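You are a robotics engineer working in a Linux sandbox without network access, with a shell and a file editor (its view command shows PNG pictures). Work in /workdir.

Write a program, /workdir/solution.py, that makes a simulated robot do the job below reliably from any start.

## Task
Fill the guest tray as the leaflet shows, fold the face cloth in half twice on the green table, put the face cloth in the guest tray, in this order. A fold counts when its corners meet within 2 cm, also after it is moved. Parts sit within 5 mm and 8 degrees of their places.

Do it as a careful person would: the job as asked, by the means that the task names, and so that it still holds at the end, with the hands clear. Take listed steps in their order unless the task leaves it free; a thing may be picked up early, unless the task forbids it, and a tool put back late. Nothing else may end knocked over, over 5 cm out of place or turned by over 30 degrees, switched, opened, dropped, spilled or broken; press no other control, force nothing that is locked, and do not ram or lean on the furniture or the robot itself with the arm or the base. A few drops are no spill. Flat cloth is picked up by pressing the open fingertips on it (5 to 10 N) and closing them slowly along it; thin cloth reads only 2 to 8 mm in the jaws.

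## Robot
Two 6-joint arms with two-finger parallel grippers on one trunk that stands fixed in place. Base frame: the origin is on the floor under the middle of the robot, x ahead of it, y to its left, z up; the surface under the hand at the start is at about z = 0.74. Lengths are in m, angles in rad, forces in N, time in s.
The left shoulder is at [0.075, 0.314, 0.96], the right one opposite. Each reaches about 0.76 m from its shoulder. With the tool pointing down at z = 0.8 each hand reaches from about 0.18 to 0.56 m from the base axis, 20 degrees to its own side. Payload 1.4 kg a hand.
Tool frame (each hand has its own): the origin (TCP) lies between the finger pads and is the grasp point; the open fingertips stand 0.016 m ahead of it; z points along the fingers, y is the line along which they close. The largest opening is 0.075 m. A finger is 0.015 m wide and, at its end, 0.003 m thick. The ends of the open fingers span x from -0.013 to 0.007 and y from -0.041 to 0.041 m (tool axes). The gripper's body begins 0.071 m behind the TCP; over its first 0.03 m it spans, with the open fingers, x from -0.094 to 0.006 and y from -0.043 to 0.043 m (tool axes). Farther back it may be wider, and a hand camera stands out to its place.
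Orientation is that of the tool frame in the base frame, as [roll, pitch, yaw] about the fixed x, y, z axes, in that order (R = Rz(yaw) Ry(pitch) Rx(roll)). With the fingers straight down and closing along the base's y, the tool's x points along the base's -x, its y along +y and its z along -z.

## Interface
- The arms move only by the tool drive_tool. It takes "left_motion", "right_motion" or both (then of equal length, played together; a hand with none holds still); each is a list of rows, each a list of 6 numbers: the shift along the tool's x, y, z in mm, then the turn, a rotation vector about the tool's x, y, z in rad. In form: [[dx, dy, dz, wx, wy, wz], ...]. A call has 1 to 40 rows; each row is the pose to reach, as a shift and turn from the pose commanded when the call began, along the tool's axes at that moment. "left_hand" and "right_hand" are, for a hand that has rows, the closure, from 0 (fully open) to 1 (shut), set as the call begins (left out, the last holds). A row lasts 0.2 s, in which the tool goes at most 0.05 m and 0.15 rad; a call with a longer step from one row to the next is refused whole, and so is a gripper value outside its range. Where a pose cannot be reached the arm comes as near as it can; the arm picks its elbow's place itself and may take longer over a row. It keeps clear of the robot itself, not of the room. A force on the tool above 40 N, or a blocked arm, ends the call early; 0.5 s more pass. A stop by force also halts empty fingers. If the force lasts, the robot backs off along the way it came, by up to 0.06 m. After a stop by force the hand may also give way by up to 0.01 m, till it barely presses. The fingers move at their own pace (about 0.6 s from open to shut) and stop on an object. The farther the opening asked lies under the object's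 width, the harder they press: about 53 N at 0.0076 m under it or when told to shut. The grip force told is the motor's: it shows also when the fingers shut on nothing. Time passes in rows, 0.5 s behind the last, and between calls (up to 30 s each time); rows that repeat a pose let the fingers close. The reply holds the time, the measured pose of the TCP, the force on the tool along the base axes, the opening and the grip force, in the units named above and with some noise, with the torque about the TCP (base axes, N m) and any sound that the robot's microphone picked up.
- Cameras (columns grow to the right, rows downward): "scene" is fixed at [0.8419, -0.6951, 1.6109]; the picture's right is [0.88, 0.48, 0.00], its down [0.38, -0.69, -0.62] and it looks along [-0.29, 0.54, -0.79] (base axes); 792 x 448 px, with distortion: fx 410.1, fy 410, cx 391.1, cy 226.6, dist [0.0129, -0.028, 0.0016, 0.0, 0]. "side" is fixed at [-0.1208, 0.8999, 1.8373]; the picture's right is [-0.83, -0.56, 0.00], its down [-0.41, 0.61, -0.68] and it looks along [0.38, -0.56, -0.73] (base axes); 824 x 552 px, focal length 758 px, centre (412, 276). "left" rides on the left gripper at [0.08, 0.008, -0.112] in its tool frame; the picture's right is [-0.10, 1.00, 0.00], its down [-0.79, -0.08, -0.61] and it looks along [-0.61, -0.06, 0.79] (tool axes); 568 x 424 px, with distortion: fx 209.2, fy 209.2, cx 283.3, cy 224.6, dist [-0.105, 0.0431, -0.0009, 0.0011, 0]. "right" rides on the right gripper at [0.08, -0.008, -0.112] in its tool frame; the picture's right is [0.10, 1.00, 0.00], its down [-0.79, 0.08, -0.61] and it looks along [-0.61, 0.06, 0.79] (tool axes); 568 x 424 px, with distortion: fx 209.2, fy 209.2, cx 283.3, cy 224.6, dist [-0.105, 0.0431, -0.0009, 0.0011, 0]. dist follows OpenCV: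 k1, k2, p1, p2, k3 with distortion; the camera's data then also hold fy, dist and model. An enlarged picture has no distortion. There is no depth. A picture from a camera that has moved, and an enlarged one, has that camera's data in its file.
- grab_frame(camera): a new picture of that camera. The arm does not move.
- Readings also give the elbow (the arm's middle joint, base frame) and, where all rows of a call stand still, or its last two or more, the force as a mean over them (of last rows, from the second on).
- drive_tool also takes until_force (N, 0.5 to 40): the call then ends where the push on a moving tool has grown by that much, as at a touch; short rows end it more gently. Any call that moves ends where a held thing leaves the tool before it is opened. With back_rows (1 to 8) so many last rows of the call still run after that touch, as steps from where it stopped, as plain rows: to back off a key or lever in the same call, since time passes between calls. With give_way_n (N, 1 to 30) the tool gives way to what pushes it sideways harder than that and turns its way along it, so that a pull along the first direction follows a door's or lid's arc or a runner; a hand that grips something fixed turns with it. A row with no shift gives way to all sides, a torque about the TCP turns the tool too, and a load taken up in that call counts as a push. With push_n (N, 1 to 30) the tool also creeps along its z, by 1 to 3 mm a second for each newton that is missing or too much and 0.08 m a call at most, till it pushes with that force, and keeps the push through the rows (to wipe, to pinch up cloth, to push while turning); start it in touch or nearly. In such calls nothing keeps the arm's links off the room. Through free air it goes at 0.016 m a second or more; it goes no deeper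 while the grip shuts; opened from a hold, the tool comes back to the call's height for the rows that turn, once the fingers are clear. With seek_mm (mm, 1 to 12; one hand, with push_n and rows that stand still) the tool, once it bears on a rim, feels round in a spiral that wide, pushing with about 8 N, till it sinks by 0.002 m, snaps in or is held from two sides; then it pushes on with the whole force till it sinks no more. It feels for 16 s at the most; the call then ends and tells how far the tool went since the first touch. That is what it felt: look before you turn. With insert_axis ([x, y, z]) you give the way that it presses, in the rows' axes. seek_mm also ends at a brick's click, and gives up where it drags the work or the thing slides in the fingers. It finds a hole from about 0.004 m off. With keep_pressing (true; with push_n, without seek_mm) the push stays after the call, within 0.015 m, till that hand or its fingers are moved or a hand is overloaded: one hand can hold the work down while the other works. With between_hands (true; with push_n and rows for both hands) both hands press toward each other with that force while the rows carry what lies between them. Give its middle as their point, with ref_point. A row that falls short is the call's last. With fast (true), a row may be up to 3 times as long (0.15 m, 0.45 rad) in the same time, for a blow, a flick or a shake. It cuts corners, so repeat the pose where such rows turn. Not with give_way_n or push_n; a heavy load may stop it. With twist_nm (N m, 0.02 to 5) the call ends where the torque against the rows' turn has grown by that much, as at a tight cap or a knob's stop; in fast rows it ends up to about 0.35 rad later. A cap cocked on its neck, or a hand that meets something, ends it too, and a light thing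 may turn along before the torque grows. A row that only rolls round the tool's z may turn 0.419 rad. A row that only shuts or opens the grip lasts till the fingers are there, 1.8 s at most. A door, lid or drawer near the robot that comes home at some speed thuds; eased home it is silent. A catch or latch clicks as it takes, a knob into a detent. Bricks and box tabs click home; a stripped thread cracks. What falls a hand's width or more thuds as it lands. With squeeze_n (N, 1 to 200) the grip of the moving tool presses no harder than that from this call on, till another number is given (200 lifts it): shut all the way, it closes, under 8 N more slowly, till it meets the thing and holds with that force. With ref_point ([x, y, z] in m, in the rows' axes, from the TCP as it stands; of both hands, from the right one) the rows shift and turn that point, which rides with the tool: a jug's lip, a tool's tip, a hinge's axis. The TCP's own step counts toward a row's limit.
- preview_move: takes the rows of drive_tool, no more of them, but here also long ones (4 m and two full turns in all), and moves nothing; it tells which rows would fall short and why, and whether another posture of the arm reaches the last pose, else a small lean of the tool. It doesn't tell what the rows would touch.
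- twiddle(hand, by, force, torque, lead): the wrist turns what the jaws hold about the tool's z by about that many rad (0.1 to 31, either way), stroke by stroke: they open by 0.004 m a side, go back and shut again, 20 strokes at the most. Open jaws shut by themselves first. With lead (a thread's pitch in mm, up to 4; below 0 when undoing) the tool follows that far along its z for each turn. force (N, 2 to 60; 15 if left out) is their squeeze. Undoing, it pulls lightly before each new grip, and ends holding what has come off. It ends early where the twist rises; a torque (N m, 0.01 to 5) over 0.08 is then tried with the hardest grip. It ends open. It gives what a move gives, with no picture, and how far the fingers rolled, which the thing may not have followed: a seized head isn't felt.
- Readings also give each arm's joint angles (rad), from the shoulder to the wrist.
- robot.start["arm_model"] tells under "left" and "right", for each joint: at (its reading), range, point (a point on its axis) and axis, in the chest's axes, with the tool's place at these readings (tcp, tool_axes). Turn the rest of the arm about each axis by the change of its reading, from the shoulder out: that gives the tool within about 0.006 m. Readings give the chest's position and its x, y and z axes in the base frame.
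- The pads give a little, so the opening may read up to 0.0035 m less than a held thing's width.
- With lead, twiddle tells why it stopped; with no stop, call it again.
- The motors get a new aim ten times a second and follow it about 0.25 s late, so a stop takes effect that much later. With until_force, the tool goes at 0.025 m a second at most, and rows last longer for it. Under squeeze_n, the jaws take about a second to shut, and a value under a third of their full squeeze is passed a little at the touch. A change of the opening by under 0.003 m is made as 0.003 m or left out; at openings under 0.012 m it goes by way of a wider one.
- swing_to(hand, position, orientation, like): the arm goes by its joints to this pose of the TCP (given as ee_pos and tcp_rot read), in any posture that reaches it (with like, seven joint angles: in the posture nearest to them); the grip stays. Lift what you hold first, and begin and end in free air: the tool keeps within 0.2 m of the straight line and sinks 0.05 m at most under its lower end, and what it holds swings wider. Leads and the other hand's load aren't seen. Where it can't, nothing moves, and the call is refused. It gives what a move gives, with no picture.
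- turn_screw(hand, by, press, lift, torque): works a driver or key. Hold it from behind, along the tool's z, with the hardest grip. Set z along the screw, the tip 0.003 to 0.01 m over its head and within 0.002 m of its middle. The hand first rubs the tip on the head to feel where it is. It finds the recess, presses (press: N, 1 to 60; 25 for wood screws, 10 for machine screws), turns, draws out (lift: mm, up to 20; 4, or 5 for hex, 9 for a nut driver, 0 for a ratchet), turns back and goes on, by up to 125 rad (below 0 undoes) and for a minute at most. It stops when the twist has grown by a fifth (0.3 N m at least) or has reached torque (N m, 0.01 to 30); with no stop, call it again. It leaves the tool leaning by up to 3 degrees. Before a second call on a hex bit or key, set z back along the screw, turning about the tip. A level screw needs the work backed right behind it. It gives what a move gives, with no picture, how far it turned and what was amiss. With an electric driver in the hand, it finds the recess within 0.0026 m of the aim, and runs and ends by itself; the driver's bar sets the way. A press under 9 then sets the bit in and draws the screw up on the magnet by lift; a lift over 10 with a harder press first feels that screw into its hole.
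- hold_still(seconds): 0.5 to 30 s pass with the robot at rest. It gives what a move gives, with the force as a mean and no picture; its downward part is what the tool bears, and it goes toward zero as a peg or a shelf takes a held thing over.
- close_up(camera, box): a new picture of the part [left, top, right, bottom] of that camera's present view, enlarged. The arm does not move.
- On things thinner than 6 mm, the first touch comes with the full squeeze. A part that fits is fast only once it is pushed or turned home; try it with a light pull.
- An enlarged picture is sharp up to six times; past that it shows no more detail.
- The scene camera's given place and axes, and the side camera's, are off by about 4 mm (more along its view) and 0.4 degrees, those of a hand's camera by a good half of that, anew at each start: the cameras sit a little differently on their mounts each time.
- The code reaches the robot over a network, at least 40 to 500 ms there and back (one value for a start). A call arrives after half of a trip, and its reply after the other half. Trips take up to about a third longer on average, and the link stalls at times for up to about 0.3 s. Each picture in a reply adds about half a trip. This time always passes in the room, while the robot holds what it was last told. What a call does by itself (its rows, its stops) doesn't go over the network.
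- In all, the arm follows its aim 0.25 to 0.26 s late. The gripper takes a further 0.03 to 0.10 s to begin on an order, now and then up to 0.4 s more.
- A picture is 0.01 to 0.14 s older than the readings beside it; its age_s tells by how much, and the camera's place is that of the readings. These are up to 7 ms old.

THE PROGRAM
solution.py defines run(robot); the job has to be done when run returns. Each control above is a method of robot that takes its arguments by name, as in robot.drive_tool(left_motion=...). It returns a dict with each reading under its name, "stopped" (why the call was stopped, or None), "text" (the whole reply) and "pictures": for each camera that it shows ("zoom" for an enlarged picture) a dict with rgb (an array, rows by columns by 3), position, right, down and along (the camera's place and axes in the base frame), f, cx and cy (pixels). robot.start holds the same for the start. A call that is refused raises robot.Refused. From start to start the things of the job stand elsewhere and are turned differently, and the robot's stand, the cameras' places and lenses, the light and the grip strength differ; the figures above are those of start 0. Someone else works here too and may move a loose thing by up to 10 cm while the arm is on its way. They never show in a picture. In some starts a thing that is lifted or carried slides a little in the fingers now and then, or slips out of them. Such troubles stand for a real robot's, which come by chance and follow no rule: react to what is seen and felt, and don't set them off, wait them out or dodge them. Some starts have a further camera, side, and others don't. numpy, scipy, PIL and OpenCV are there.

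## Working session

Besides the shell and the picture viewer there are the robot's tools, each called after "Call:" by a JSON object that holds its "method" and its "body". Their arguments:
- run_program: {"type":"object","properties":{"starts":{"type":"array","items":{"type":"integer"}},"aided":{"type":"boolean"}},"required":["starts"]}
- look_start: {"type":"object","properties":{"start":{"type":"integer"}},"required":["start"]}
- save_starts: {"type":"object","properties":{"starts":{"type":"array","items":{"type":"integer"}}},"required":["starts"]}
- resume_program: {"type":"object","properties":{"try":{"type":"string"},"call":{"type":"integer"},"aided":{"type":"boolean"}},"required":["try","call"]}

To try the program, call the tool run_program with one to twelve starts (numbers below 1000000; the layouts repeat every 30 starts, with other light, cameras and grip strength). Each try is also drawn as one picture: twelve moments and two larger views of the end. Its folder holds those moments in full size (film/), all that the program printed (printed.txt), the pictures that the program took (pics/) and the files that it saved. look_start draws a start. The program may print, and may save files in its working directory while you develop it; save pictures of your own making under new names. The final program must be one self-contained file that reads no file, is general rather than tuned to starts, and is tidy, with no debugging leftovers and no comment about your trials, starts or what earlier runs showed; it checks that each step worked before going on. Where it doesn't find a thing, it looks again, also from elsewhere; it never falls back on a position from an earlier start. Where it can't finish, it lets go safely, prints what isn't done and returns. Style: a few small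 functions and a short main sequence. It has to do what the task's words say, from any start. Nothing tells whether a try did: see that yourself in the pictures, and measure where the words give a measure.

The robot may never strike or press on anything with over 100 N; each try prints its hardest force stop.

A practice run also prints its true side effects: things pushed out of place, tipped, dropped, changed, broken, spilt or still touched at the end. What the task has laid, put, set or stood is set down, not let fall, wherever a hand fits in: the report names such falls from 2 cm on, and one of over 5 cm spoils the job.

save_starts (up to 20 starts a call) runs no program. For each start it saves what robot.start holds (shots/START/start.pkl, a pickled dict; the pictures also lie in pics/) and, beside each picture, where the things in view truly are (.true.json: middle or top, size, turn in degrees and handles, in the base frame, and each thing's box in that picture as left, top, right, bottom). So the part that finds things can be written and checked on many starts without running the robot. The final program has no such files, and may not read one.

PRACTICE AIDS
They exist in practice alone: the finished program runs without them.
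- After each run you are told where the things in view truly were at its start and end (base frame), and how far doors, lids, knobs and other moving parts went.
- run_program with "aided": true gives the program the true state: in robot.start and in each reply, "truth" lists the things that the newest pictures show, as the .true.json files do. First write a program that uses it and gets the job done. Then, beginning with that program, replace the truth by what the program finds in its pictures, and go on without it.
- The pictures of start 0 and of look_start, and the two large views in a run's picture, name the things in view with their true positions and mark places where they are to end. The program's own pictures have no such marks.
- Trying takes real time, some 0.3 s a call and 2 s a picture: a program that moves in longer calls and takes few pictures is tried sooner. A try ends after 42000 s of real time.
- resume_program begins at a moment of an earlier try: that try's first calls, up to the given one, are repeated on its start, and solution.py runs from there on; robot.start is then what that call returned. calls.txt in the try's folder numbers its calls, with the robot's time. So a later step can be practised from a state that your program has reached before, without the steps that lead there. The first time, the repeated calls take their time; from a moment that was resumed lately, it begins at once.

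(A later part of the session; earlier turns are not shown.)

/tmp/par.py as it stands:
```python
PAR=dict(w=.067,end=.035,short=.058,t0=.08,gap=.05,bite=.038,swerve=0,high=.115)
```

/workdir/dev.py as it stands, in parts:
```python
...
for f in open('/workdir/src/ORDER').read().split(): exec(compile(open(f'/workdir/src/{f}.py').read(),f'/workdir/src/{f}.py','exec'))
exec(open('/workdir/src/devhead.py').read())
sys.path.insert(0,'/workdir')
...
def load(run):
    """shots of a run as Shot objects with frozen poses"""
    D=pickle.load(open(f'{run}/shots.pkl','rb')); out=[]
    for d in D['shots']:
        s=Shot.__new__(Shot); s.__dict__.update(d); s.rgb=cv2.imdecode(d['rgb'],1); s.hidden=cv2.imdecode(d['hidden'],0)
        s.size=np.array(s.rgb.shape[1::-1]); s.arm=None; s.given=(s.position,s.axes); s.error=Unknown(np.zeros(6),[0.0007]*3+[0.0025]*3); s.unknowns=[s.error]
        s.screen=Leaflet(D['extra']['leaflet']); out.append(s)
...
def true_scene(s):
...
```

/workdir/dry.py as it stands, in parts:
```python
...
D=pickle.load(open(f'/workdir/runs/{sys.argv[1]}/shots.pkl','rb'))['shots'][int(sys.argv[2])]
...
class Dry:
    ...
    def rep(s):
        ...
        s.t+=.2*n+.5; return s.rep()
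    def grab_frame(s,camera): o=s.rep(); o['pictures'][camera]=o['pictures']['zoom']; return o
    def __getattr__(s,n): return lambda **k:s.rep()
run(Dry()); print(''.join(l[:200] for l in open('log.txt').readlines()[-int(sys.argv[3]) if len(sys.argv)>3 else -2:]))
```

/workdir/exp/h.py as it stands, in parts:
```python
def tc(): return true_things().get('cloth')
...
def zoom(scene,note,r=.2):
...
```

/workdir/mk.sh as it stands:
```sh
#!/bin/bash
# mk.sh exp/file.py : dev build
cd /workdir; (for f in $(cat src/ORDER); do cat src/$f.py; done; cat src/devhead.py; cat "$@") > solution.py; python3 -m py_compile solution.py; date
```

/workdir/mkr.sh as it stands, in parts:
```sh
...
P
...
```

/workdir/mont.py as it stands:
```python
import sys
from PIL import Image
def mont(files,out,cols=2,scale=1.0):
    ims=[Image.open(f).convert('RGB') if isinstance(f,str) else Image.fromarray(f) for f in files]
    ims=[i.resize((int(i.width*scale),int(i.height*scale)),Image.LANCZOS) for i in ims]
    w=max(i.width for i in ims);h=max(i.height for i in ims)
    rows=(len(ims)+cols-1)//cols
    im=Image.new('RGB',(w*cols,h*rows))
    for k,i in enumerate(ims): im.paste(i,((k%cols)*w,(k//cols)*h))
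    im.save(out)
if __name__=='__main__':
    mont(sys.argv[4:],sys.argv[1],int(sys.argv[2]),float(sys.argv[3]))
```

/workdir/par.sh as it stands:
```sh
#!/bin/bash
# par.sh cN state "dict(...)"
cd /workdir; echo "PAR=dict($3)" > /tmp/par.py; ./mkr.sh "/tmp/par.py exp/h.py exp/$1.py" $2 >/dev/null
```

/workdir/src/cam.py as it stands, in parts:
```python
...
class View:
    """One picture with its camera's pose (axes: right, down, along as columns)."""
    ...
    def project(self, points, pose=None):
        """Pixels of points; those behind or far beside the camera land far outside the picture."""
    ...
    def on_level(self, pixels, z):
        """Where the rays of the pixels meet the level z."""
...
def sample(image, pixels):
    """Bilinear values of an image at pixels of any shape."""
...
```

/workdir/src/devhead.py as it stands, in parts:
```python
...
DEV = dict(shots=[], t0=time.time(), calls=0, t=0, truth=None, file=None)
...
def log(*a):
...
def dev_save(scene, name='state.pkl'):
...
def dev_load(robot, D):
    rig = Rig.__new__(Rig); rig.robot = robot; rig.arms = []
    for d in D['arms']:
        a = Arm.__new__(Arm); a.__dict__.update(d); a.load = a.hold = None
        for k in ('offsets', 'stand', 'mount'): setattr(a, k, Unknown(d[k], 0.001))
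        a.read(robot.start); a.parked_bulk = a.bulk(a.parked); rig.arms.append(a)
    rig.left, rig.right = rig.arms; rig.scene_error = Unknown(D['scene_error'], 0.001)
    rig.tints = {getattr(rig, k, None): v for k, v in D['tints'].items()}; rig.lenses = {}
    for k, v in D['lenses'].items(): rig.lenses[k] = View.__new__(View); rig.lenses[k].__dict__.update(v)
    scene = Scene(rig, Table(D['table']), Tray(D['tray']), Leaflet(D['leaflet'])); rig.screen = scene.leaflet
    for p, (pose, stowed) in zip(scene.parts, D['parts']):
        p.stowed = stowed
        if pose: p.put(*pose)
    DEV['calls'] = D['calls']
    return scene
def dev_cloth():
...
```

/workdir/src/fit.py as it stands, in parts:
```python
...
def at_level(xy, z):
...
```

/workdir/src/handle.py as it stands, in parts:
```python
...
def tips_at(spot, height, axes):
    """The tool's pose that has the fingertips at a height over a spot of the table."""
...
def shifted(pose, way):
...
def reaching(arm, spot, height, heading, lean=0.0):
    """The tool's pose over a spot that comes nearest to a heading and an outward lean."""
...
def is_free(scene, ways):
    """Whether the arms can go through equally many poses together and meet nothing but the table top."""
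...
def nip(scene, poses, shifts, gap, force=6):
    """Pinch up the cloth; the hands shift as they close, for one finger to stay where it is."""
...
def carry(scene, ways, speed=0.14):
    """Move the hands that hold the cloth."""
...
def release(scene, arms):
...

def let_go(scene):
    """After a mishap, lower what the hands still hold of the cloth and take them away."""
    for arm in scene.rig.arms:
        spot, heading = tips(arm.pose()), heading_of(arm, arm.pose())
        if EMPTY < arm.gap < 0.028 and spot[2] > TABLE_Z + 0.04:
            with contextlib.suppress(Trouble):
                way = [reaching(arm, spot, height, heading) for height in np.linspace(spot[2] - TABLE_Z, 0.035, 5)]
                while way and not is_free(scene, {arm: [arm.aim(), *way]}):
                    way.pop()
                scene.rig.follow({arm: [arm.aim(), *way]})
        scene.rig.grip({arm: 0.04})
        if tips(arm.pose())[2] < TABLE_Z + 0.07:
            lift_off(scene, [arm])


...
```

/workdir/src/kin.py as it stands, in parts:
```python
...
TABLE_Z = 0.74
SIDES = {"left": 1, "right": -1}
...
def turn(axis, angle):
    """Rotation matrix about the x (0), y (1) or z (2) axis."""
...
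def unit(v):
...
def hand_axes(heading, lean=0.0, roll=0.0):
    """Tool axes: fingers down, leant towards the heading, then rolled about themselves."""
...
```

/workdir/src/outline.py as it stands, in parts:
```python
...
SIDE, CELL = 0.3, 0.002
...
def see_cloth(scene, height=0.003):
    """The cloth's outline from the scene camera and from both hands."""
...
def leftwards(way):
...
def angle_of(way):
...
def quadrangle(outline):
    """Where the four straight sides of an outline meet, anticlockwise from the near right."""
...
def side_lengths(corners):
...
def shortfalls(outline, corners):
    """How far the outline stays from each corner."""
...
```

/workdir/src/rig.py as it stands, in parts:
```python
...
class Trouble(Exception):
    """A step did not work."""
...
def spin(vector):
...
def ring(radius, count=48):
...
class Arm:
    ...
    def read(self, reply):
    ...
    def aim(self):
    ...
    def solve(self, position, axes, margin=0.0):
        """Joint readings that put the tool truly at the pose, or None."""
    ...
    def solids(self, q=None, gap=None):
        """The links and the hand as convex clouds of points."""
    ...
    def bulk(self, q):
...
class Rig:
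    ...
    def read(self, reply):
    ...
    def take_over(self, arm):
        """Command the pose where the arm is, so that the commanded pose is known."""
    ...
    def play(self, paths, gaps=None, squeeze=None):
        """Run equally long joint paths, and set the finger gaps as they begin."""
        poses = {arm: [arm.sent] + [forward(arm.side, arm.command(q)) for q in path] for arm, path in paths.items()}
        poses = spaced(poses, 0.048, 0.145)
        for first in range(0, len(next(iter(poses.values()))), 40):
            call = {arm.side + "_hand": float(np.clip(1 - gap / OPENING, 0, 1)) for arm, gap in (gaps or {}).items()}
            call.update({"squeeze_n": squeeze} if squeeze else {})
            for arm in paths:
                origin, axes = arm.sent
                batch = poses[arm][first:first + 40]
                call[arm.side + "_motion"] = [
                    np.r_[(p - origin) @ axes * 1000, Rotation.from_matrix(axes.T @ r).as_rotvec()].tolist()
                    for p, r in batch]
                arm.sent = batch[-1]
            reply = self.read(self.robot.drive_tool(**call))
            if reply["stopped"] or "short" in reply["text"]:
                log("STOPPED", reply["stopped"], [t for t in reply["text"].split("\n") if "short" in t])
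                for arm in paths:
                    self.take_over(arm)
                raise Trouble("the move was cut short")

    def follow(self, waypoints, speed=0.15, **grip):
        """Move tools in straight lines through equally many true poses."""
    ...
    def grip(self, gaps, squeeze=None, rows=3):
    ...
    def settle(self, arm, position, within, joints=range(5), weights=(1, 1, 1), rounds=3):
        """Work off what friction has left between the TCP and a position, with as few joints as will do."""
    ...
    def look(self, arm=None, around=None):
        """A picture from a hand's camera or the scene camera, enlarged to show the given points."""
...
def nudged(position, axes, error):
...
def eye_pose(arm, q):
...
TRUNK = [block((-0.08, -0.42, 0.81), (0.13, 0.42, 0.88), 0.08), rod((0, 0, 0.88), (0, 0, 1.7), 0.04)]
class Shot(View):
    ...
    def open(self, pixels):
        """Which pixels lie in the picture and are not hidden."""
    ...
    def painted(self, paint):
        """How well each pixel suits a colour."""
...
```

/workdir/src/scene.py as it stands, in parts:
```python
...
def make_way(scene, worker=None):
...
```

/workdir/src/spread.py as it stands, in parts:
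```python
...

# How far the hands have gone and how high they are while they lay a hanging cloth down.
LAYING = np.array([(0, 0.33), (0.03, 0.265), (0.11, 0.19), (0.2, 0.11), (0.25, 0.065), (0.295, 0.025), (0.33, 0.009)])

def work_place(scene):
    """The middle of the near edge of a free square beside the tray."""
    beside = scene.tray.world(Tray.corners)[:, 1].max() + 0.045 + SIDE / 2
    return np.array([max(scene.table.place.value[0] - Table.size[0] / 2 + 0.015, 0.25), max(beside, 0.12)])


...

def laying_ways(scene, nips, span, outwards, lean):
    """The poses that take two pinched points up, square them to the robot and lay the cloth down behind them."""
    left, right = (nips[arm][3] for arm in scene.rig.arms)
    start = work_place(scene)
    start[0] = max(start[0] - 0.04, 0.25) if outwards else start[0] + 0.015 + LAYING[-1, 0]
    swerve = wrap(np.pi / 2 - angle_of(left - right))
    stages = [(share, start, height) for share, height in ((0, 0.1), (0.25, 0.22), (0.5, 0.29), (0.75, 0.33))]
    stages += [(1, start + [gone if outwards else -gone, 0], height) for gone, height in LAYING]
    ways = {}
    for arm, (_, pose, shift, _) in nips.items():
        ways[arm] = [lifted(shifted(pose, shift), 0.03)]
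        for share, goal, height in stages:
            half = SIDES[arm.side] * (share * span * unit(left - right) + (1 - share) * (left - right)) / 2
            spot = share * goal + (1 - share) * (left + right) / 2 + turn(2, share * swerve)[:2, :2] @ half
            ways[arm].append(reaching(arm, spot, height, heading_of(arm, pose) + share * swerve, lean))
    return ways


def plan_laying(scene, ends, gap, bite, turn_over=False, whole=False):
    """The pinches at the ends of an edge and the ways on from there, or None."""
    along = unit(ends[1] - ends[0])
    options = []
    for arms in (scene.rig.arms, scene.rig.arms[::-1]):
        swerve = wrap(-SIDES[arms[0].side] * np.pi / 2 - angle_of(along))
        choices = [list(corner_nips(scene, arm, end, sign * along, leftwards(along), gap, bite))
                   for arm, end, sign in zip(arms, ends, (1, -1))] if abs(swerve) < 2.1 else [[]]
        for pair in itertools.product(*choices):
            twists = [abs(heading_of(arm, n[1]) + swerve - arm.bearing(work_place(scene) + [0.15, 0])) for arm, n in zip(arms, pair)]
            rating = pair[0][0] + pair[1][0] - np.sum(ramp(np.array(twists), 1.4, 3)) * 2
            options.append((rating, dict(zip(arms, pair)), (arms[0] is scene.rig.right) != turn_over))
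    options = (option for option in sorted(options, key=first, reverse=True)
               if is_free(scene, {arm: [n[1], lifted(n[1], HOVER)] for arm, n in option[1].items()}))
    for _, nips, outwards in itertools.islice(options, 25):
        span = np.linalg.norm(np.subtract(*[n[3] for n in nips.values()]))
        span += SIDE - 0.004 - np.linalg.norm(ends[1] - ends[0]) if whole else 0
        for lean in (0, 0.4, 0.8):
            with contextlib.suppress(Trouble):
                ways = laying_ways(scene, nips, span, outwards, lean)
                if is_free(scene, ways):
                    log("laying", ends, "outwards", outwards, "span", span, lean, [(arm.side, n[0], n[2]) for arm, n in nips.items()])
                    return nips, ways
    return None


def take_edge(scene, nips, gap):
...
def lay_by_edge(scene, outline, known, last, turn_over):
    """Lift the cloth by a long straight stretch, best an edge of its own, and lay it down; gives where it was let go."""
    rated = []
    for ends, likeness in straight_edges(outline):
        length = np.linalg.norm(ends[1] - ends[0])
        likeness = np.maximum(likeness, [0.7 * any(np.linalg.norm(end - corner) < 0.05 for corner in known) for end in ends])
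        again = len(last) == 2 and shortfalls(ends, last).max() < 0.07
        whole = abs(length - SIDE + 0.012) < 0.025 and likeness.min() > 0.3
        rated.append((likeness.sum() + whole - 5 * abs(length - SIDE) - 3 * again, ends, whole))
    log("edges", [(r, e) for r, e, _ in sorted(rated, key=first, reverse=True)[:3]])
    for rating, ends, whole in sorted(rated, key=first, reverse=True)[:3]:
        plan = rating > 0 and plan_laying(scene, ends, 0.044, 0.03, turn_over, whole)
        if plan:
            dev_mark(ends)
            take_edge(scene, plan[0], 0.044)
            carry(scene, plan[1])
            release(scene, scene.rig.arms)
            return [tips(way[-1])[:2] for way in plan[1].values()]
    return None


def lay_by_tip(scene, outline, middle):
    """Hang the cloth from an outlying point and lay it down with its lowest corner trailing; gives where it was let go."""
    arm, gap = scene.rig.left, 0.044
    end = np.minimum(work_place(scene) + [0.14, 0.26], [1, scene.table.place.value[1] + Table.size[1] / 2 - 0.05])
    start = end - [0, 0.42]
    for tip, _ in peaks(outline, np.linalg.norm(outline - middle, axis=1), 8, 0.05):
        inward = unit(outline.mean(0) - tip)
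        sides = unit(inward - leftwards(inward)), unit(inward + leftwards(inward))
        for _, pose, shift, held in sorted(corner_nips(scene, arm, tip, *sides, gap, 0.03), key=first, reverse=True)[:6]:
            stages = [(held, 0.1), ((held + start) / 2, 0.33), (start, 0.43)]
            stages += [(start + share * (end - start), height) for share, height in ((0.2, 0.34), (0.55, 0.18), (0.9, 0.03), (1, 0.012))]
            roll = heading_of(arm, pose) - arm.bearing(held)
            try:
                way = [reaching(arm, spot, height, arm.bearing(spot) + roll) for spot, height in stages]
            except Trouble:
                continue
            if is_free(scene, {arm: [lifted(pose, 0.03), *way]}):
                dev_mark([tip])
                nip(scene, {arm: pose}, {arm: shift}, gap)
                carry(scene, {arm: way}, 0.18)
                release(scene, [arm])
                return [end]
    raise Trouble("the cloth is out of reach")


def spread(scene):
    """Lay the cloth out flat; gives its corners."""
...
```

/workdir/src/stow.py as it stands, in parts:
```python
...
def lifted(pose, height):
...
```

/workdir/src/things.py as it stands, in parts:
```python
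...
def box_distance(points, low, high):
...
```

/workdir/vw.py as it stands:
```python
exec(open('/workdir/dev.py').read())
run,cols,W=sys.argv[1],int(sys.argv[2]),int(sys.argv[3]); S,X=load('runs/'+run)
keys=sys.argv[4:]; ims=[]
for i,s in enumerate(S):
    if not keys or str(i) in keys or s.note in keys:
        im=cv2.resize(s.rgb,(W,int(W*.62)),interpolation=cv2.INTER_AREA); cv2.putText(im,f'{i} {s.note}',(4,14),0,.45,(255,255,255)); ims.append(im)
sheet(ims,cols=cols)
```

View /workdir/v/s.png

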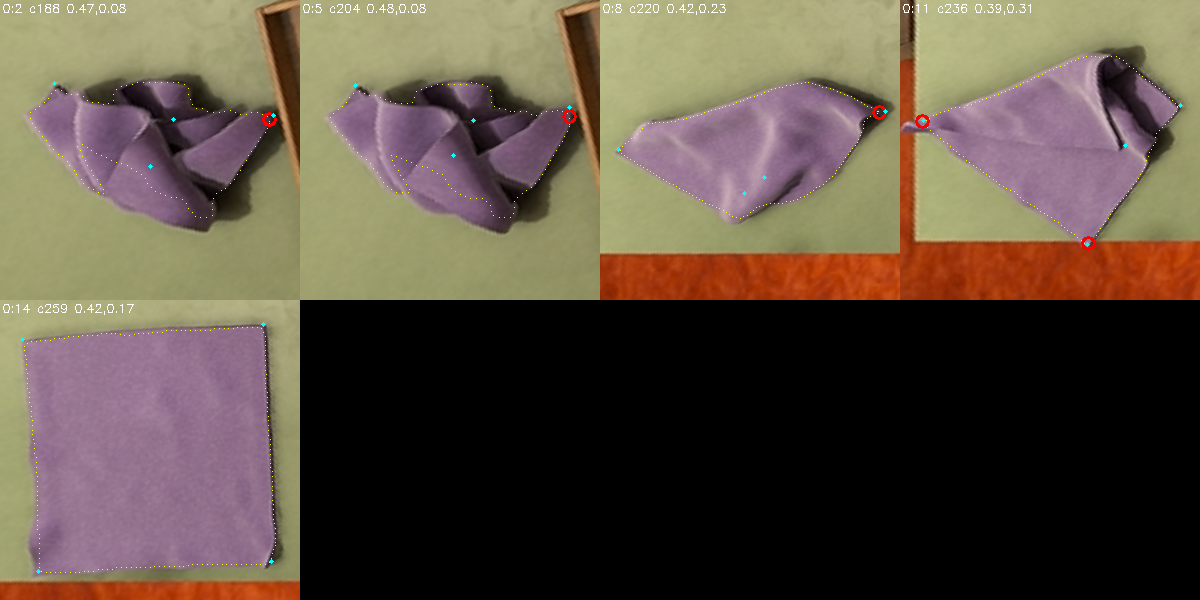

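```bash
cd /workdir
python3 - <<'E'
s=open('src/spread.py').read()
a=s.index('# How far the hands'); b=s.index('def work_place')
s=s[:a]+'''# How far ahead of the work place and how high the hands go while they lay a hanging cloth down.
LAY_OUTWARDS = np.array([(-0.02, 0.33), (0.01, 0.265), (0.09, 0.19), (0.18, 0.11), (0.23, 0.065), (0.275, 0.025), (0.3, 0.009)])
LAY_INWARDS = np.array([(0.36, 0.33), (0.33, 0.265), (0.25, 0.19), (0.16, 0.11), (0.11, 0.065), (0.065, 0.025), (0.03, 0.009)])


'''+s[b:]
s=s.replace("def laying_ways(scene, nips, span, outwards, lean):","def laying_ways(scene, nips, span, course, lean):")
s=s.replace('''    start = work_place(scene)
    start[0] = max(start[0] - 0.04, 0.25) if outwards else start[0] + 0.015 + LAYING[-1, 0]
''','')
s=s.replace('''    stages = [(share, start, height) for share, height in ((0, 0.1), (0.25, 0.22), (0.5, 0.29), (0.75, 0.33))]
    stages += [(1, start + [gone if outwards else -gone, 0], height) for gone, height in LAYING]
''','''    stages = [(1, work_place(scene) + [ahead, 0], height) for ahead, height in course]
    stages = [(share, stages[0][1], height) for share, height in ((0, 0.1), (0.25, 0.22), (0.5, 0.29), (0.75, 0.33))] + stages
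''')
s=s.replace('''def plan_laying(scene, ends, gap, bite, turn_over=False, whole=False):
    """The pinches at the ends of an edge and the ways on from there, or None."""''','''def plan_laying(scene, ends, gap, bite, courses, whole=False):
    """The pinches at the ends of an edge and the ways on along the course for a near or a far edge, or None."""''')
s=s.replace("(arms[0] is scene.rig.right) != turn_over))","courses[arms[0] is scene.rig.right]))")
s=s.replace("for _, nips, outwards in","for _, nips, course in").replace("laying_ways(scene, nips, span, outwards, lean)","laying_ways(scene, nips, span, course, lean)").replace('"outwards", outwards,','course[0],')
s=s.replace("plan_laying(scene, ends, 0.044, 0.03, turn_over, whole)","plan_laying(scene, ends, 0.044, 0.03, (LAY_INWARDS, LAY_OUTWARDS)[::-1 if turn_over else 1], whole)")
s=s.replace("Table.size[1] / 2 - 0.05]","Table.size[1] / 2 - 0.07]")
open('src/spread.py','w').write(s)
o=open('src/outline.py').read()
o+='''

def sight_corner(scene, arm, guess, along, inward, height):
    """Where a hand's camera sees a corner of the cloth whose edges run the given ways."""
    shot = scene.rig.look(arm, at_level(guess + ring(0.08, 8), TABLE_Z))
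    steps = np.stack(np.meshgrid(*[np.arange(-80, 81) / 1000] * 2), -1)
    grid = guess + steps @ [along, inward]
    pixels = shot.project(at_level(grid, TABLE_Z + height))
    votes = (2 * sample(shot.painted(is_purple), pixels) - 1) * shot.open(pixels)
    depth = steps[50:-50, 50:-50].min(-1)
    pattern = np.sign(depth) * (np.abs(depth) < 0.0075)
    scores = cv2.filter2D(votes, -1, pattern / np.abs(pattern).sum(), borderType=cv2.BORDER_CONSTANT)
    corner = grid.reshape(-1, 2)[scores.argmax()]
    log("corner", guess, corner, scores.max(), dev_cloth())
    dev_note("corner")
    if scores.max() < 0.5:
        raise Trouble("a corner of the cloth is not seen")
    return corner
'''
open('src/outline.py','w').write(o)
open('src/devhead.py','a').write('''def dev_note(note):
    if DEV['file']: DEV['shots'][-1].note = note
''')
E
cat > src/fold.py <<'E'


# --------------------------------------------------------- folding the cloth

HEM = 0.03
LAY_DOUBLE = np.array([(0, 0.33), (0.03, 0.265), (0.11, 0.19), (0.165, 0.14), (0.1, 0.125), (0.05, 0.085), (0.04, 0.06)]) + [HEM, 0]
SKEW = 0.0


def fold_first(scene, square):
    """Lift the flat cloth by its near corners, lay its far half down, and bring the corners on to the other two."""
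    rig, ends, gap = scene.rig, square[[3, 0]], 0.03
    plan = plan_laying(scene, ends, gap, 0.024, [LAY_DOUBLE] * 2)
    if not plan:
        raise Trouble("the cloth is out of reach")
    nips, ways = plan
    take_edge(scene, nips, gap)
    carry(scene, {arm: way + way[-1:] * 2 for arm, way in ways.items()})
    corners = [sight_corner(scene, arm, work_place(scene) + [HEM, side * SIDE / 2], [0, -side], [1, 0], 0.003)
               for arm, side in zip(rig.arms, (1, -1))]
    along = unit(corners[1] - corners[0])
    if abs(np.linalg.norm(corners[1] - corners[0]) - SIDE + 0.005) > 0.015:
        raise Trouble("the lower half of the cloth does not lie flat")
    swerve = turn(2, angle_of(along) - angle_of(ends[1] - ends[0]))
    goals = {arm: tips_at(corner + swerve[:2, :2] @ (nips[arm][3] - end) - SKEW * (along + SIDES[arm.side] * leftwards(along)),
                          0, swerve @ nips[arm][1][1]) for arm, corner, end in zip(rig.arms, corners, ends)}
    set_down(scene, goals, leftwards(along), 0.01)
E
python3 - <<'E'
h=open('/workdir/src/handle.py').read()
h=h.replace('''def let_go(''','''def set_down(scene, poses, inward, height):
    """Bring pinched points down at poses on the table, drawing the cloth straight behind them, and let go."""
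    carry(scene, {arm: [lifted(shifted(pose, 0.012 * inward), height + 0.035), *[lifted(pose, height + 0.014)] * 3]
                  for arm, pose in poses.items()}, 0.06)
    for arm, pose in poses.items():
        scene.rig.settle(arm, lifted(pose, height + 0.014)[0], 0.002, weights=(1, 1, 0.3))
    scene.rig.follow({arm: [lifted(arm.aim(), pose[0][2] + height - arm.pose()[0][2])] * 2 for arm, pose in poses.items()}, 0.05)
    log("set down", [(arm.pose()[0] - pose[0]) * 1000 for arm, pose in poses.items()])
    release(scene, poses)


def let_go(''')
open('/workdir/src/handle.py','w').write(h)
E
echo "kin cam rig fit things parts survey scene stow outline handle spread fold" > src/ORDER
cat > exp/d2.py <<'E'
def main(scene,rig,L,R):
    square=spread(scene)
    fold_first(scene,square); o=see_cloth(scene,.006); Q=quadrangle(o); log(Q,side_lengths(Q),shortfalls(o,Q)); zoom(scene,'fold1'); log(tc()); dev_save(scene,'fold1.pkl')
E
python3 - <<'E'
exec(open('/workdir/dev.py').read())
sc=true_scene(0); sc.heap=None; L=sc.rig.left
for a in sc.rig.arms: a.parked_bulk=a.bulk(a.parked)
for h in np.arange(-1.5,1.6,.5):
    p=reaching(L,[.29,.29],.009,h,.4); P=np.concatenate(L.solids(L.solve(*p))[1:])
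    print(h,(box_distance(P,*TRUNK[0][[0,-1]]).min()).round(3),(box_distance(P-L.base,(0,0,-.1),(0,0,0)).min()).round(3))
E
./mkr.sh "exp/h.py exp/d2.py" runs/037_start0/flat.pkl; python3 dry.py 037_start0 12 8
```

```text
-1.5 0.053 0.104
-1.0 0.043 0.117
-0.5 0.016 0.092
0.0 0.013 0.085
0.5 0.016 0.097
1.0 0.042 0.115
1.5 0.055 0.101
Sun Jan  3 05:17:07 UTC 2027
, line 1999, in main
    square=spread(scene)
  File "/workdir/solution.py", line 1863, in spread
    raise Trouble("the cloth does not come to lie flat")
Trouble: the cloth does not come to lie flat

         ~~~~^^^^^^^^^^^^^^^^^^^^^^^^^^^^^^^^^
  File "/workdir/solution.py", line 1999, in main
    square=spread(scene)
  File "/workdir/solution.py", line 1863, in spread
    raise Trouble("the cloth does not come to lie flat")
Trouble: the cloth does not come to lie flat

[c403 t254 p23] real time 4 cpu 5
```

```bash
cd /workdir && python3 - <<'E'
r=open('src/rig.py').read()
r=r.replace('''                for arm in paths:
                    self.take_over(arm)
                raise Trouble("the move was cut short")
''','''                miss = max(np.linalg.norm(arm.pose()[0] - arm.aim()[0]) for arm in paths)
                for arm in paths:
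                    self.take_over(arm)
                if reply["stopped"] or miss > 0.02:
                    raise Trouble("the move was cut short")
                return
''')
open('src/rig.py','w').write(r)
d=open('dry.py').read()
d=d.replace("    def grab_frame(s,camera): o=s.rep(); o['pictures'][camera]=o['pictures']['zoom']; return o\n",'''    def grab_frame(s,camera,box=None):
        import copy
        o=s.rep(); src=View(o['pictures']['zoom']); rig=DEV['scene'].rig; v=copy.copy(rig.lenses[camera]); given=v.position,v.axes
        v.position,v.axes=eye_pose(getattr(rig,camera),getattr(rig,camera).q) if camera!='scene' else nudged(*given,rig.scene_error.value)
        if box: k=v.size[0]/(box[2]-box[0]); v.focal=v.focal*k; v.centre=(v.centre-box[:2])*k; v.dist=v.dist*0
        U=np.stack(np.meshgrid(*map(np.arange,v.size)),-1); P=src.project(v.on_level(U,.744)); rgb=sample(src.rgb,P)
        o['pictures'][camera]=o['pictures']['zoom']=dict(rgb=rgb,position=given[0],right=given[1][:,0],down=given[1][:,1],along=given[1][:,2],f=v.focal[0],fy=v.focal[1],cx=v.centre[0]+.5,cy=v.centre[1]+.5,dist=v.dist); return o
    close_up=grab_frame
''')
open('dry.py','w').write(d)
h=open('src/devhead.py').read()
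h=h.replace("    DEV['calls'] = D['calls']\n","    DEV['calls'] = D['calls']; DEV['scene'] = scene\n")
open('src/devhead.py','w').write(h)
E
./mkr.sh "exp/h.py exp/d2.py" runs/037_start0/flat.pkl; python3 dry.py 037_start0 12 60 | grep -v "miss\|nudge" | cut -c1-200
```

```text
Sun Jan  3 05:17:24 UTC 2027
[c260 t0 p-1] resumed [0.164] [zoom, left, right]
[c266 t6 p2] seen [[[561, 323, 3], [580, 25, 4], [286, 15, 13], [274, 303, 9]], 0.99]
[c266 t6 p2] open 0.9581 [0.295, 0.294, 0.2899, 0.2977] [0.0074, 0.0039, 0.0049, 0.001]
[c266 t6 p2] laying [[0.2713, 0.3068], [0.2845, 0.0095]] [0.03, 0.33] span 0.2637 0 [[left, 0.235, [0.0089, -0.0081]], [right, 0.2339, [0.0081, 0.0089]]]
[c274 t23 p2] pressed [[[277.9393, 300.75, -4.5523], [-16.5554, 3.6596, -7.7428], [0, 0, 0]], [[290.566, 16.0985, -8.9865], [-13.3915, -18.1164, -20.2967], [0, 0, 0]]]
[c275 t24 p2] shut [[4.0, [-2.6717, 2.3021, -4.4741]], [4.0, [-6.845, -7.5628, -15.1988]]]
[c278 t33 p3] corner [0.3032, 0.3049] [0.2692, 0.3099] 0.9207 [[[561, 323, 3], [580, 25, 4], [286, 15, 13], [274, 303, 9]], 0.99]
[c279 t33 p4] corner [0.3032, 0.0049] [0.2802, 0.0109] 0.8135 [[[561, 323, 3], [580, 25, 4], [286, 15, 13], [274, 303, 9]], 0.99]
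[c287 t43 p4] set down [[0.4664, -1.8992, 4.8769], [1.0958, -1.7811, -6.7192]]
[c297 t61 p7] seen [[[561, 323, 3], [580, 25, 4], [286, 15, 13], [274, 303, 9]], 0.99]
[c297 t61 p7] [[0.2852, 0.0107], [0.5766, 0.0224], [0.5615, 0.3143], [0.2728, 0.3031]] [0.2916, 0.2923, 0.2889, 0.2927] [0.0065, 0.0032, 0.0055, 0.0008]
[c298 t61 p8] fold1 [[[561, 323, 3], [580, 25, 4], [286, 15, 13], [274, 303, 9]], 0.99] [[[0.265, 0.359, 1.042], 0.004], [[0.261, -0.37, 1.048], 0.004]]
[c298 t61 p8] {'name': 'face cloth', 'centre': [0.427, 0.164, 0.743], 'corners': [[0.58, 0.025, 0.744], [0.561, 0.323, 0.743], [0.274, 0.303, 0.749], [0.286, 0.015, 0.753]], 'top_z': 0.753, 'own_corne
[c298 t61 p8] real time 3 cpu 4
```

Call:
{"method": "resume_program", "body": {"try": "037_start0", "call": 260, "aided": true}}

```text
start 0: the program ran to its end; ended at 563 s after 33 calls; force stops 0; side effects: none; picture: runs/038_start0/film.png
truly, at the start (base frame, m): guest tray middle [0.494, -0.181, 0.753], turned 104.0 degrees; round soap dish middle [0.315, 0.438, 0.751], turned 122.0 degrees; round honey soap middle [0.547, 0.342, 0.754], turned -68.0 degrees; hand salve pot middle [0.645, 0.225, 0.761], turned -125.0 degrees; votive candle middle [0.38, 0.326, 0.765], turned -129.0 degrees; lip balm tube middle [0.373, 0.241, 0.773], turned -109.0 degrees; face cloth middle [0.483, 0.064, 0.763], its own corners [[0.505, 0.058, 0.743], [0.509, -0.043, 0.747], [0.458, 0.081, 0.798], [0.541, 0.178, 0.743]], 24% lying open; green table top [0.61, 0.05, 0.74], turned -90.0 degrees; guest tray top [0.545, -0.169, 0.746], turned 104.0 degrees
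truly, at the end (base frame, m): guest tray middle [0.494, -0.181, 0.753], turned 104.0 degrees; round soap dish middle [0.412, -0.264, 0.757], turned -18.0 degrees; round honey soap middle [0.413, -0.264, 0.766], turned -157.0 degrees; hand salve pot middle [0.368, -0.19, 0.767], turned -153.0 degrees; votive candle middle [0.397, -0.129, 0.771], turned 158.0 degrees; lip balm tube middle [0.425, -0.19, 0.779], turned 177.0 degrees; face cloth middle [0.367, 0.16, 0.748], its own corners [[0.382, 0.29, 0.743], [0.335, 0.02, 0.743], [0.301, 0.024, 0.756], [0.32, 0.304, 0.743]], 44% lying open; green table top [0.61, 0.05, 0.74], turned -90.0 degrees; guest tray top [0.545, -0.169, 0.746], turned 104.0 degrees
```

```bash
cd /workdir && cut -c1-330 runs/038_start0/log.txt | grep -v "miss\|nudge" | head -50; python3 vw.py 038_start0 3 450 corner fold1
```

```text
[c260 t0 p-1] resumed [0.104] []
[c266 t507 p2] seen [[[561, 323, 3], [580, 25, 4], [286, 15, 13], [274, 303, 9]], 0.99]
[c266 t507 p2] open 0.9439 [0.2932, 0.2952, 0.2886, 0.2892] [0.0065, 0.0037, 0.0047, 0.0018]
[c266 t507 p2] laying [[0.2725, 0.2992], [0.2849, 0.0103]] [0.03, 0.33] span 0.2553 0 [[left, 0.2352, [0.0088, -0.0081]], [right, 0.2339, [0.0081, 0.0088]]]
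[c272 t523 p2] pressed [[[279.0997, 293.1217, 0.5209], [-5.3961, 0.639, 1.5669], [-1.0, 1.3, 13.3]], [[290.9667, 16.9009, 1.5532], [-2.5591, -3.5453, 1.2733], [1.3, 0.8, 10.0]]]
[c273 t526 p2] shut [[2.5, [-4.7597, 1.3044, 2.062]], [2.5, [-2.657, -2.7964, 1.1074]]]
[c276 t534 p3] corner [0.3032, 0.3049] [0.3192, 0.3139] 0.9608 [[[367, 296, 3], [323, 14, 3], [341, 30, 58], [349, 285, 59]], 0.43]
[c277 t534 p4] corner [0.3032, 0.0049] [0.2882, 0.0129] 0.9835 [[[367, 296, 3], [323, 14, 3], [341, 30, 58], [349, 285, 59]], 0.43]
[c282 t542 p4] set down [[-0.4545, 0.6186, 10.4991], [0.84, 0.4048, 12.5091]]
[c292 t563 p7] seen [[[382, 290, 3], [335, 20, 3], [301, 24, 16], [320, 304, 3]], 0.44]
[c292 t563 p7] [[0.2965, 0.018], [0.4261, 0.0093], [0.4407, 0.2976], [0.3171, 0.3066]] [0.1299, 0.2887, 0.1239, 0.2893] [0.0099, 0.0068, 0.0045, 0.008]
[c293 t563 p8] fold1 [[[382, 290, 3], [335, 20, 3], [301, 24, 16], [320, 304, 3]], 0.44] [[[0.265, 0.357, 1.044], 0.0], [[0.258, -0.364, 1.05], 0.0]]
[c293 t563 p8] {'name': 'face cloth', 'centre': [0.367, 0.16, 0.748], 'corners': [[0.443, 0.299, 0.757], [0.32, 0.304, 0.743], [0.301, 0.024, 0.756], [0.429, 0.013, 0.756]], 'top_z': 0.763, 'own_corners': [[0.382, 0.29, 0.743], [0.335, 0.02, 0.743], [0.301, 0.024, 0.756], [0.32, 0.304, 0.743]], 'lies_open': 0.44}
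[c293 t563 p8] SAVED fold1.pkl 293
[c293 t563 p8] real time 311 cpu 2
```

View /workdir/v/s.png

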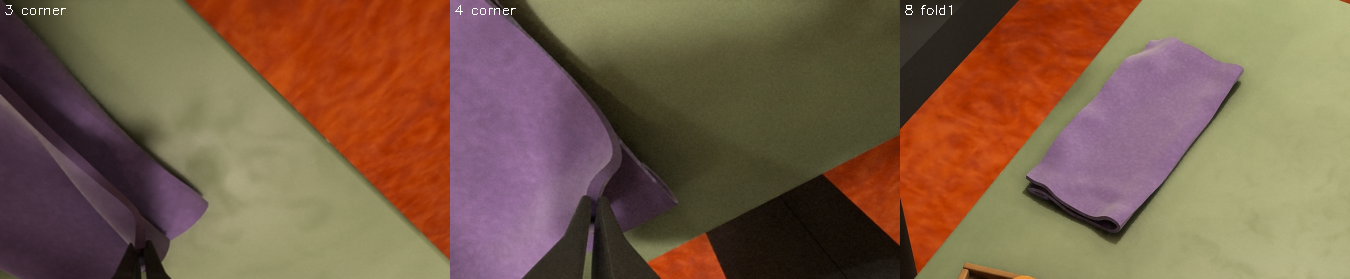

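```bash
cd /workdir && python3 - <<'E'
import re
f=open('src/fold.py').read()
f=re.sub(r"LAY_DOUBLE = .*\n","LAY_DOUBLE = np.array([(-0.07, 0.32), (-0.07, 0.31), (-0.07, 0.3), (-0.03, 0.28), (0.03, 0.26), (0.09, 0.228), (0.15, 0.18), (0.19, 0.135),\n                       (0.13, 0.125), (0.08, 0.085), (0.07, 0.06)])\n",f)
open('src/fold.py','w').write(f)
E
./mkr.sh "exp/h.py exp/d2.py" runs/037_start0/flat.pkl; python3 dry.py 037_start0 12 60 | grep "laying\|Trouble" | cut -c1-200
```

```text
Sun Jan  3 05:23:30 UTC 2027
[c266 t6 p2] laying [[0.2713, 0.3068], [0.2845, 0.0095]] [-0.07, 0.32] span 0.2637 0 [[left, 0.235, [0.0089, -0.0081]], [right, 0.2339, [0.0081, 0.0089]]]
```

Call:
{"method": "resume_program", "body": {"try": "037_start0", "call": 260, "aided": true}}

```text
start 0: the program ran to its end; ended at 561 s after 30 calls; force stops 0; side effects: none; picture: runs/039_start0/film.png
truly, at the start (base frame, m): guest tray middle [0.494, -0.181, 0.753], turned 104.0 degrees; round soap dish middle [0.315, 0.438, 0.751], turned 122.0 degrees; round honey soap middle [0.547, 0.342, 0.754], turned -68.0 degrees; hand salve pot middle [0.645, 0.225, 0.761], turned -125.0 degrees; votive candle middle [0.38, 0.326, 0.765], turned -129.0 degrees; lip balm tube middle [0.373, 0.241, 0.773], turned -109.0 degrees; face cloth middle [0.483, 0.064, 0.763], its own corners [[0.505, 0.058, 0.743], [0.509, -0.043, 0.747], [0.458, 0.081, 0.798], [0.541, 0.178, 0.743]], 24% lying open; green table top [0.61, 0.05, 0.74], turned -90.0 degrees; guest tray top [0.545, -0.169, 0.746], turned 104.0 degrees
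truly, at the end (base frame, m): guest tray middle [0.494, -0.181, 0.753], turned 104.0 degrees; round soap dish middle [0.412, -0.264, 0.757], turned -18.0 degrees; round honey soap middle [0.413, -0.264, 0.766], turned -157.0 degrees; hand salve pot middle [0.368, -0.19, 0.767], turned -153.0 degrees; votive candle middle [0.397, -0.129, 0.771], turned 158.0 degrees; lip balm tube middle [0.425, -0.19, 0.779], turned 177.0 degrees; face cloth middle [0.338, 0.164, 0.746], its own corners [[0.27, 0.31, 0.743], [0.269, 0.019, 0.743], [0.268, 0.026, 0.756], [0.277, 0.309, 0.749]], 51% lying open; green table top [0.61, 0.05, 0.74], turned -90.0 degrees; guest tray top [0.545, -0.169, 0.746], turned 104.0 degrees
```

```bash
cd /workdir && cut -c1-230 runs/039_start0/log.txt | grep -v "miss\|nudge\|name" | tail -n +5; python3 vw.py 039_start0 3 450 corner fold1
```

```text
[c271 t522 p2] pressed [[[278.763, 293.0756, 0.707], [-8.5758, 0.2807, 1.6203], [-1.0, 0.8, 15.0]], [[290.0198, 16.4372, 1.8973], [-2.6021, -2.8532, 1.2614], [-0.1, -0.8, 7.7]]]
[c272 t524 p2] shut [[3.1, [-8.5823, 0.8292, 1.69]], [2.5, [-2.6696, -2.3599, 1.1231]]]
[c276 t535 p3] corner [0.3032, 0.3049] [0.2632, 0.3149] 1.0 [[[267, 313, 4], [265, 17, 3], [341, 28, 58], [350, 287, 59]], 0.58]
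[c277 t535 p4] corner [0.3032, 0.0049] [0.2592, 0.0149] 0.9014 [[[267, 313, 4], [265, 17, 3], [341, 28, 58], [350, 287, 59]], 0.58]
[c279 t540 p4] set down [[-2.962, -1.0924, 10.8464], [0.1144, -0.5245, 9.7873]]
[c289 t560 p7] seen [[[270, 310, 3], [269, 19, 3], [268, 26, 16], [277, 309, 9]], 0.51]
[c289 t560 p7] [[0.2615, 0.0184], [0.4059, 0.0128], [0.411, 0.3126], [0.2655, 0.3113]] [0.1444, 0.2998, 0.1455, 0.2929] [0.0078, 0.0017, 0.0025, 0.0096]
[c290 t560 p8] fold1 [[[270, 310, 3], [269, 19, 3], [268, 26, 16], [277, 309, 9]], 0.51] [[[0.267, 0.356, 1.044], 0.0], [[0.258, -0.366, 1.049], 0.0]]
[c290 t560 p8] SAVED fold1.pkl 290
[c290 t560 p8] real time 95 cpu 2
```

View /workdir/v/s.png

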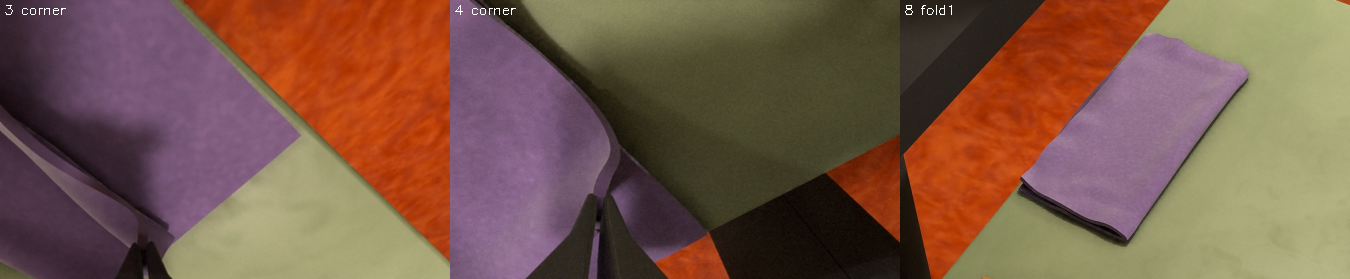

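```bash
cd /workdir
cat exp/c10.py; grep name runs/039_start0/log.txt | cut -c1-600; python3 - <<'E'
exec(open('dev.py').read())
S,X=load('runs/035_start0'); print([(i,s.note) for i,s in enumerate(S)])
E
python3 vw.py 035_start0 4 400
```

```text
def main(scene,rig,L,R):
    snap(scene,'start'); q=quad(scene,'x'); O=own()
    u=unit(q[3]-q[0]+q[2]-q[1]); v=np.cross(u,UP); w=PAR.get('w',.04); gap=PAR.get('gap',.04); bite=PAR.get('bite',.03)
    A=(O[0]+O[3])/2+w*v; B=(O[1]+O[2])/2+w*v
    t0,t1=PAR.get('t0',.2),PAR.get('t1',-1.1)
    base=hand_axes(np.arctan2(v[1],v[0]),.3); ax=lambda t:spin(v*(t0+(t1-t0)*min(1,t/PAR.get('tt',2.3))))@base
    p=A+(bite-gap/2)*u; g=B-PAR.get('short',.045)*u+PAR.get('side',0)*v
    pinch3(rig,{L:(p,ax(0))},gap,.016); zoom(scene,"x")
    arc=lambda t:at_level(p+(g-p)*(1-np.cos(t))/2-v*np.interp(t,[1.2,2.5,np.pi],[0,PAR.get('swerve',.05),0]),.752+(PAR.get('end',.045)-.012)*t/np.pi+PAR.get('high',.11)*np.sin(t))
    T=np.linspace(.2,np.pi,15); P=lambda t:tip(arc(t),ax(t))
    rig.follow({L:[P(t) for t in T[:8]]},.1); zoom(scene,'over',.17)
    rig.follow({L:[P(t) for t in T[8:12]]},.1); zoom(scene,'over',.17)
    rig.follow({L:[P(t) for t in T[12:]]},.08); zoom(scene,'over',.14)
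    rig.grip({L:.025}); a=L.aim(); rig.follow({L:[(a[0]+.03*u+.01*UP,a[1]),(a[0]+.04*u+.08*UP,ax(1.6))]},.06)
    rig.swing({L:L.parked}); quad(scene,'over',.02,.12)
    dev_save(scene)
[c290 t560 p8] {'name': 'face cloth', 'centre': [0.338, 0.164, 0.746], 'corners': [[0.412, 0.015, 0.746], [0.416, 0.312, 0.743], [0.27, 0.31, 0.743], [0.269, 0.019, 0.743]], 'top_z': 0.756, 'own_corners': [[0.27, 0.31, 0.743], [0.269, 0.019, 0.743], [0.268, 0.026, 0.756], [0.277, 0.309, 0.749]], 'lies_open': 0.51}
[(0, 'start'), (1, 'x'), (2, 'pressed'), (3, 'shut'), (4, 'x'), (5, 'over'), (6, 'over'), (7, 'over'), (8, 'over')]
```

View /workdir/v/s.png

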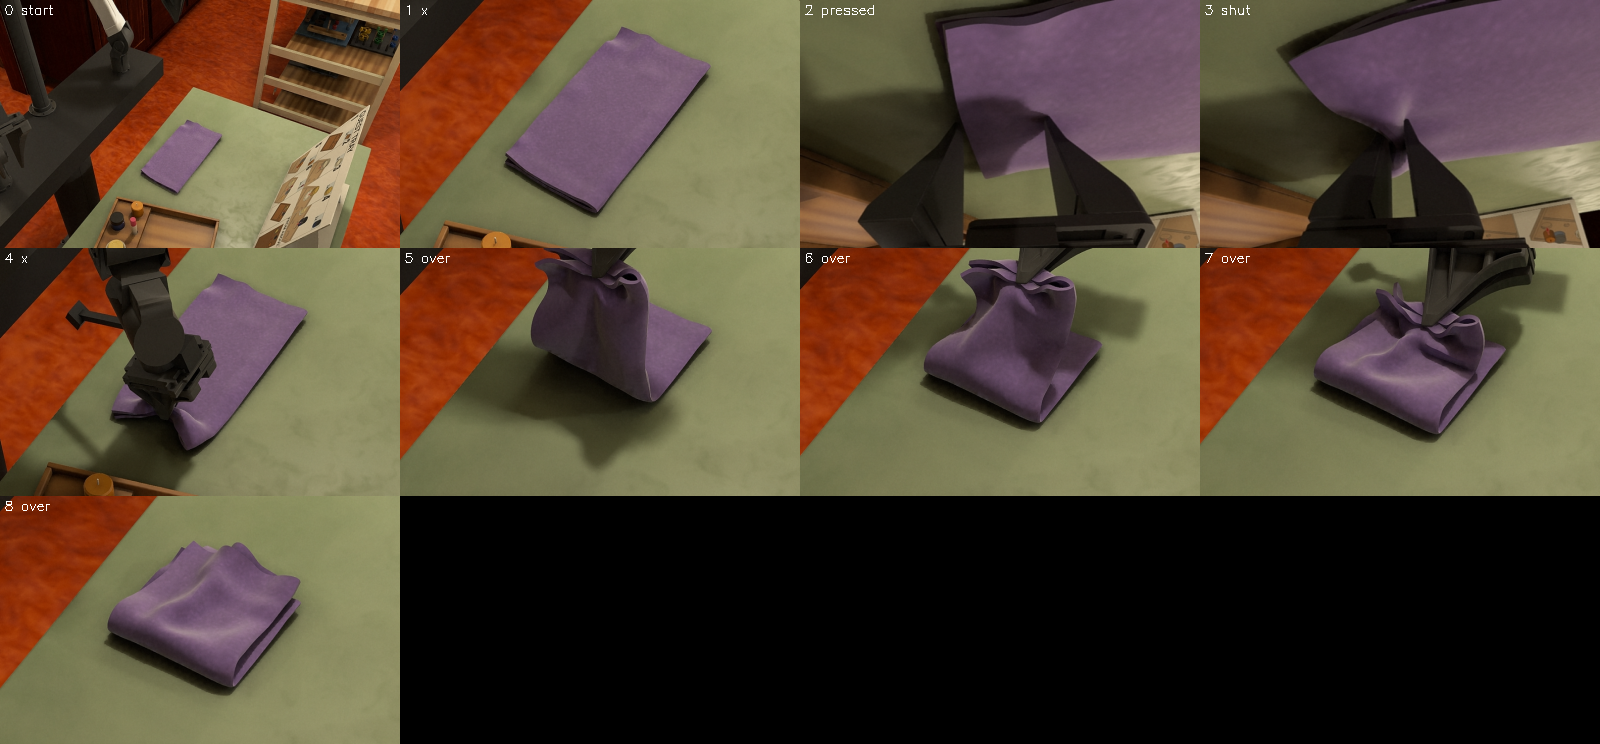

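```bash
cd /workdir && python3 - <<'E'
import re
f=open('src/fold.py').read()
f=re.sub(r"LAY_DOUBLE = .*\n.*\n","LAY_DOUBLE = np.array([(-0.04, 0.32), (-0.04, 0.31), (-0.04, 0.3), (0, 0.28), (0.06, 0.26), (0.12, 0.228), (0.175, 0.18),\n                       (0.205, 0.135), (0.13, 0.125), (0.08, 0.085), (0.065, 0.06)])\n",f)
f+='''

def flip_end(scene, strip):
    """Turn the right end of the strip over on to its left end."""
    arm, gap, bite = scene.rig.left, PAR.get("gap", 0.05), PAR.get("bite", 0.038)
    along = unit(strip[3] - strip[0] + strip[2] - strip[1])
    across = at_level(-leftwards(along), 0.0)
    w = PAR.get("w", 0.45)
    held, end = strip[[0, 3]] * (1 - w) + strip[[1, 2]] * w + [bite * along, -PAR.get("short", 0.06) * along]

    def axes(angle):
        return spin(across * np.interp(angle, (0, PAR.get("tt", 2.0)), (0.08, -PAR.get("tilt", 1.3)))) @ hand_axes(angle_of(across), 0.3)

    def pose(angle):
        return tips_at(held + (end - held) * (1 - np.cos(angle)) / 2,
                       0.012 + (PAR.get("end", 0.07) - 0.012) * angle / np.pi + PAR.get("high", 0.09) * np.sin(angle), axes(angle))
    way = [pose(angle) for angle in np.linspace(0.3, np.pi, 14)]
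    log("free", is_free(scene, {arm: way}))
    nip(scene, {arm: tips_at(held - along * gap / 2, 0, axes(0))}, {arm: along * 0.4 * gap}, gap, PAR.get("force", 8))
    carry(scene, {arm: way + way[-1:] * 2}, 0.12)
    zoom(scene, "held", 0.15)
    scene.rig.look(arm).note = "held"
    scene.rig.grip({arm: PAR.get("open", 0.035)})
    zoom(scene, "open", 0.15)
    scene.rig.follow({arm: [lifted(shifted(way[-1], 0.07 * along), 0.0), lifted(shifted(way[-1], 0.08 * along), 0.06)]}, 0.08)
'''
open('src/fold.py','w').write(f)
E
cat > exp/d3.py <<'E'
def main(scene,rig,L,R):
    if PAR.get('first'):
        fold_first(scene,spread(scene)); make_way(scene); dev_save(scene,'fold1.pkl')
    o=see_cloth(scene,.006); Q=quadrangle(o); log(Q,side_lengths(Q),shortfalls(o,Q))
    flip_end(scene,Q); make_way(scene); zoom(scene,'flip',.12); dev_save(scene,'flip.pkl')
E
./par.sh d3 runs/039_start0/fold1.pkl "";  python3 dry.py 039_start0 5 60 | grep -v "miss\|nudge" | cut -c1-150; ./par.sh d3 runs/037_start0/flat.pkl "first=1"
```

```text
[c290 t0 p-1] resumed [0.164] [zoom, left, right]
[c296 t6 p2] seen [[[270, 310, 3], [269, 19, 3], [268, 26, 16], [277, 309, 9]], 0.51]
[c296 t6 p2] [[0.2596, 0.0205], [0.4075, 0.014], [0.4102, 0.314], [0.2667, 0.3185]] [0.148, 0.3, 0.1436, 0.298] [0.009, 0.0027, 0.0027, 0.0083]
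[c296 t6 p2] free True
[c302 t16 p2] pressed [[[326.3882, 30.5997, -7.77], [-22.9605, 21.8716, -22.6287], [0, 0, 0]]]
[c303 t17 p2] shut [[4.0, [-12.0602, 9.5284, -9.1045]]]
[c306 t24 p3] held [[[270, 310, 3], [269, 19, 3], [268, 26, 16], [277, 309, 9]], 0.51] [[[0.334, 0.262, 0.803], 0.004], [[0.261, -0.369, 1.048], 0.004
[c309 t25 p5] open [[[270, 310, 3], [269, 19, 3], [268, 26, 16], [277, 309, 9]], 0.51] [[[0.334, 0.262, 0.803], 0.035], [[0.261, -0.369, 1.048], 0.004
[c312 t31 p6] flip [[[270, 310, 3], [269, 19, 3], [268, 26, 16], [277, 309, 9]], 0.51] [[[0.264, 0.361, 1.042], 0.035], [[0.261, -0.369, 1.048], 0.004
[c312 t31 p6] SAVED flip.pkl 312
[c312 t31 p6] real time 2 cpu 3
```

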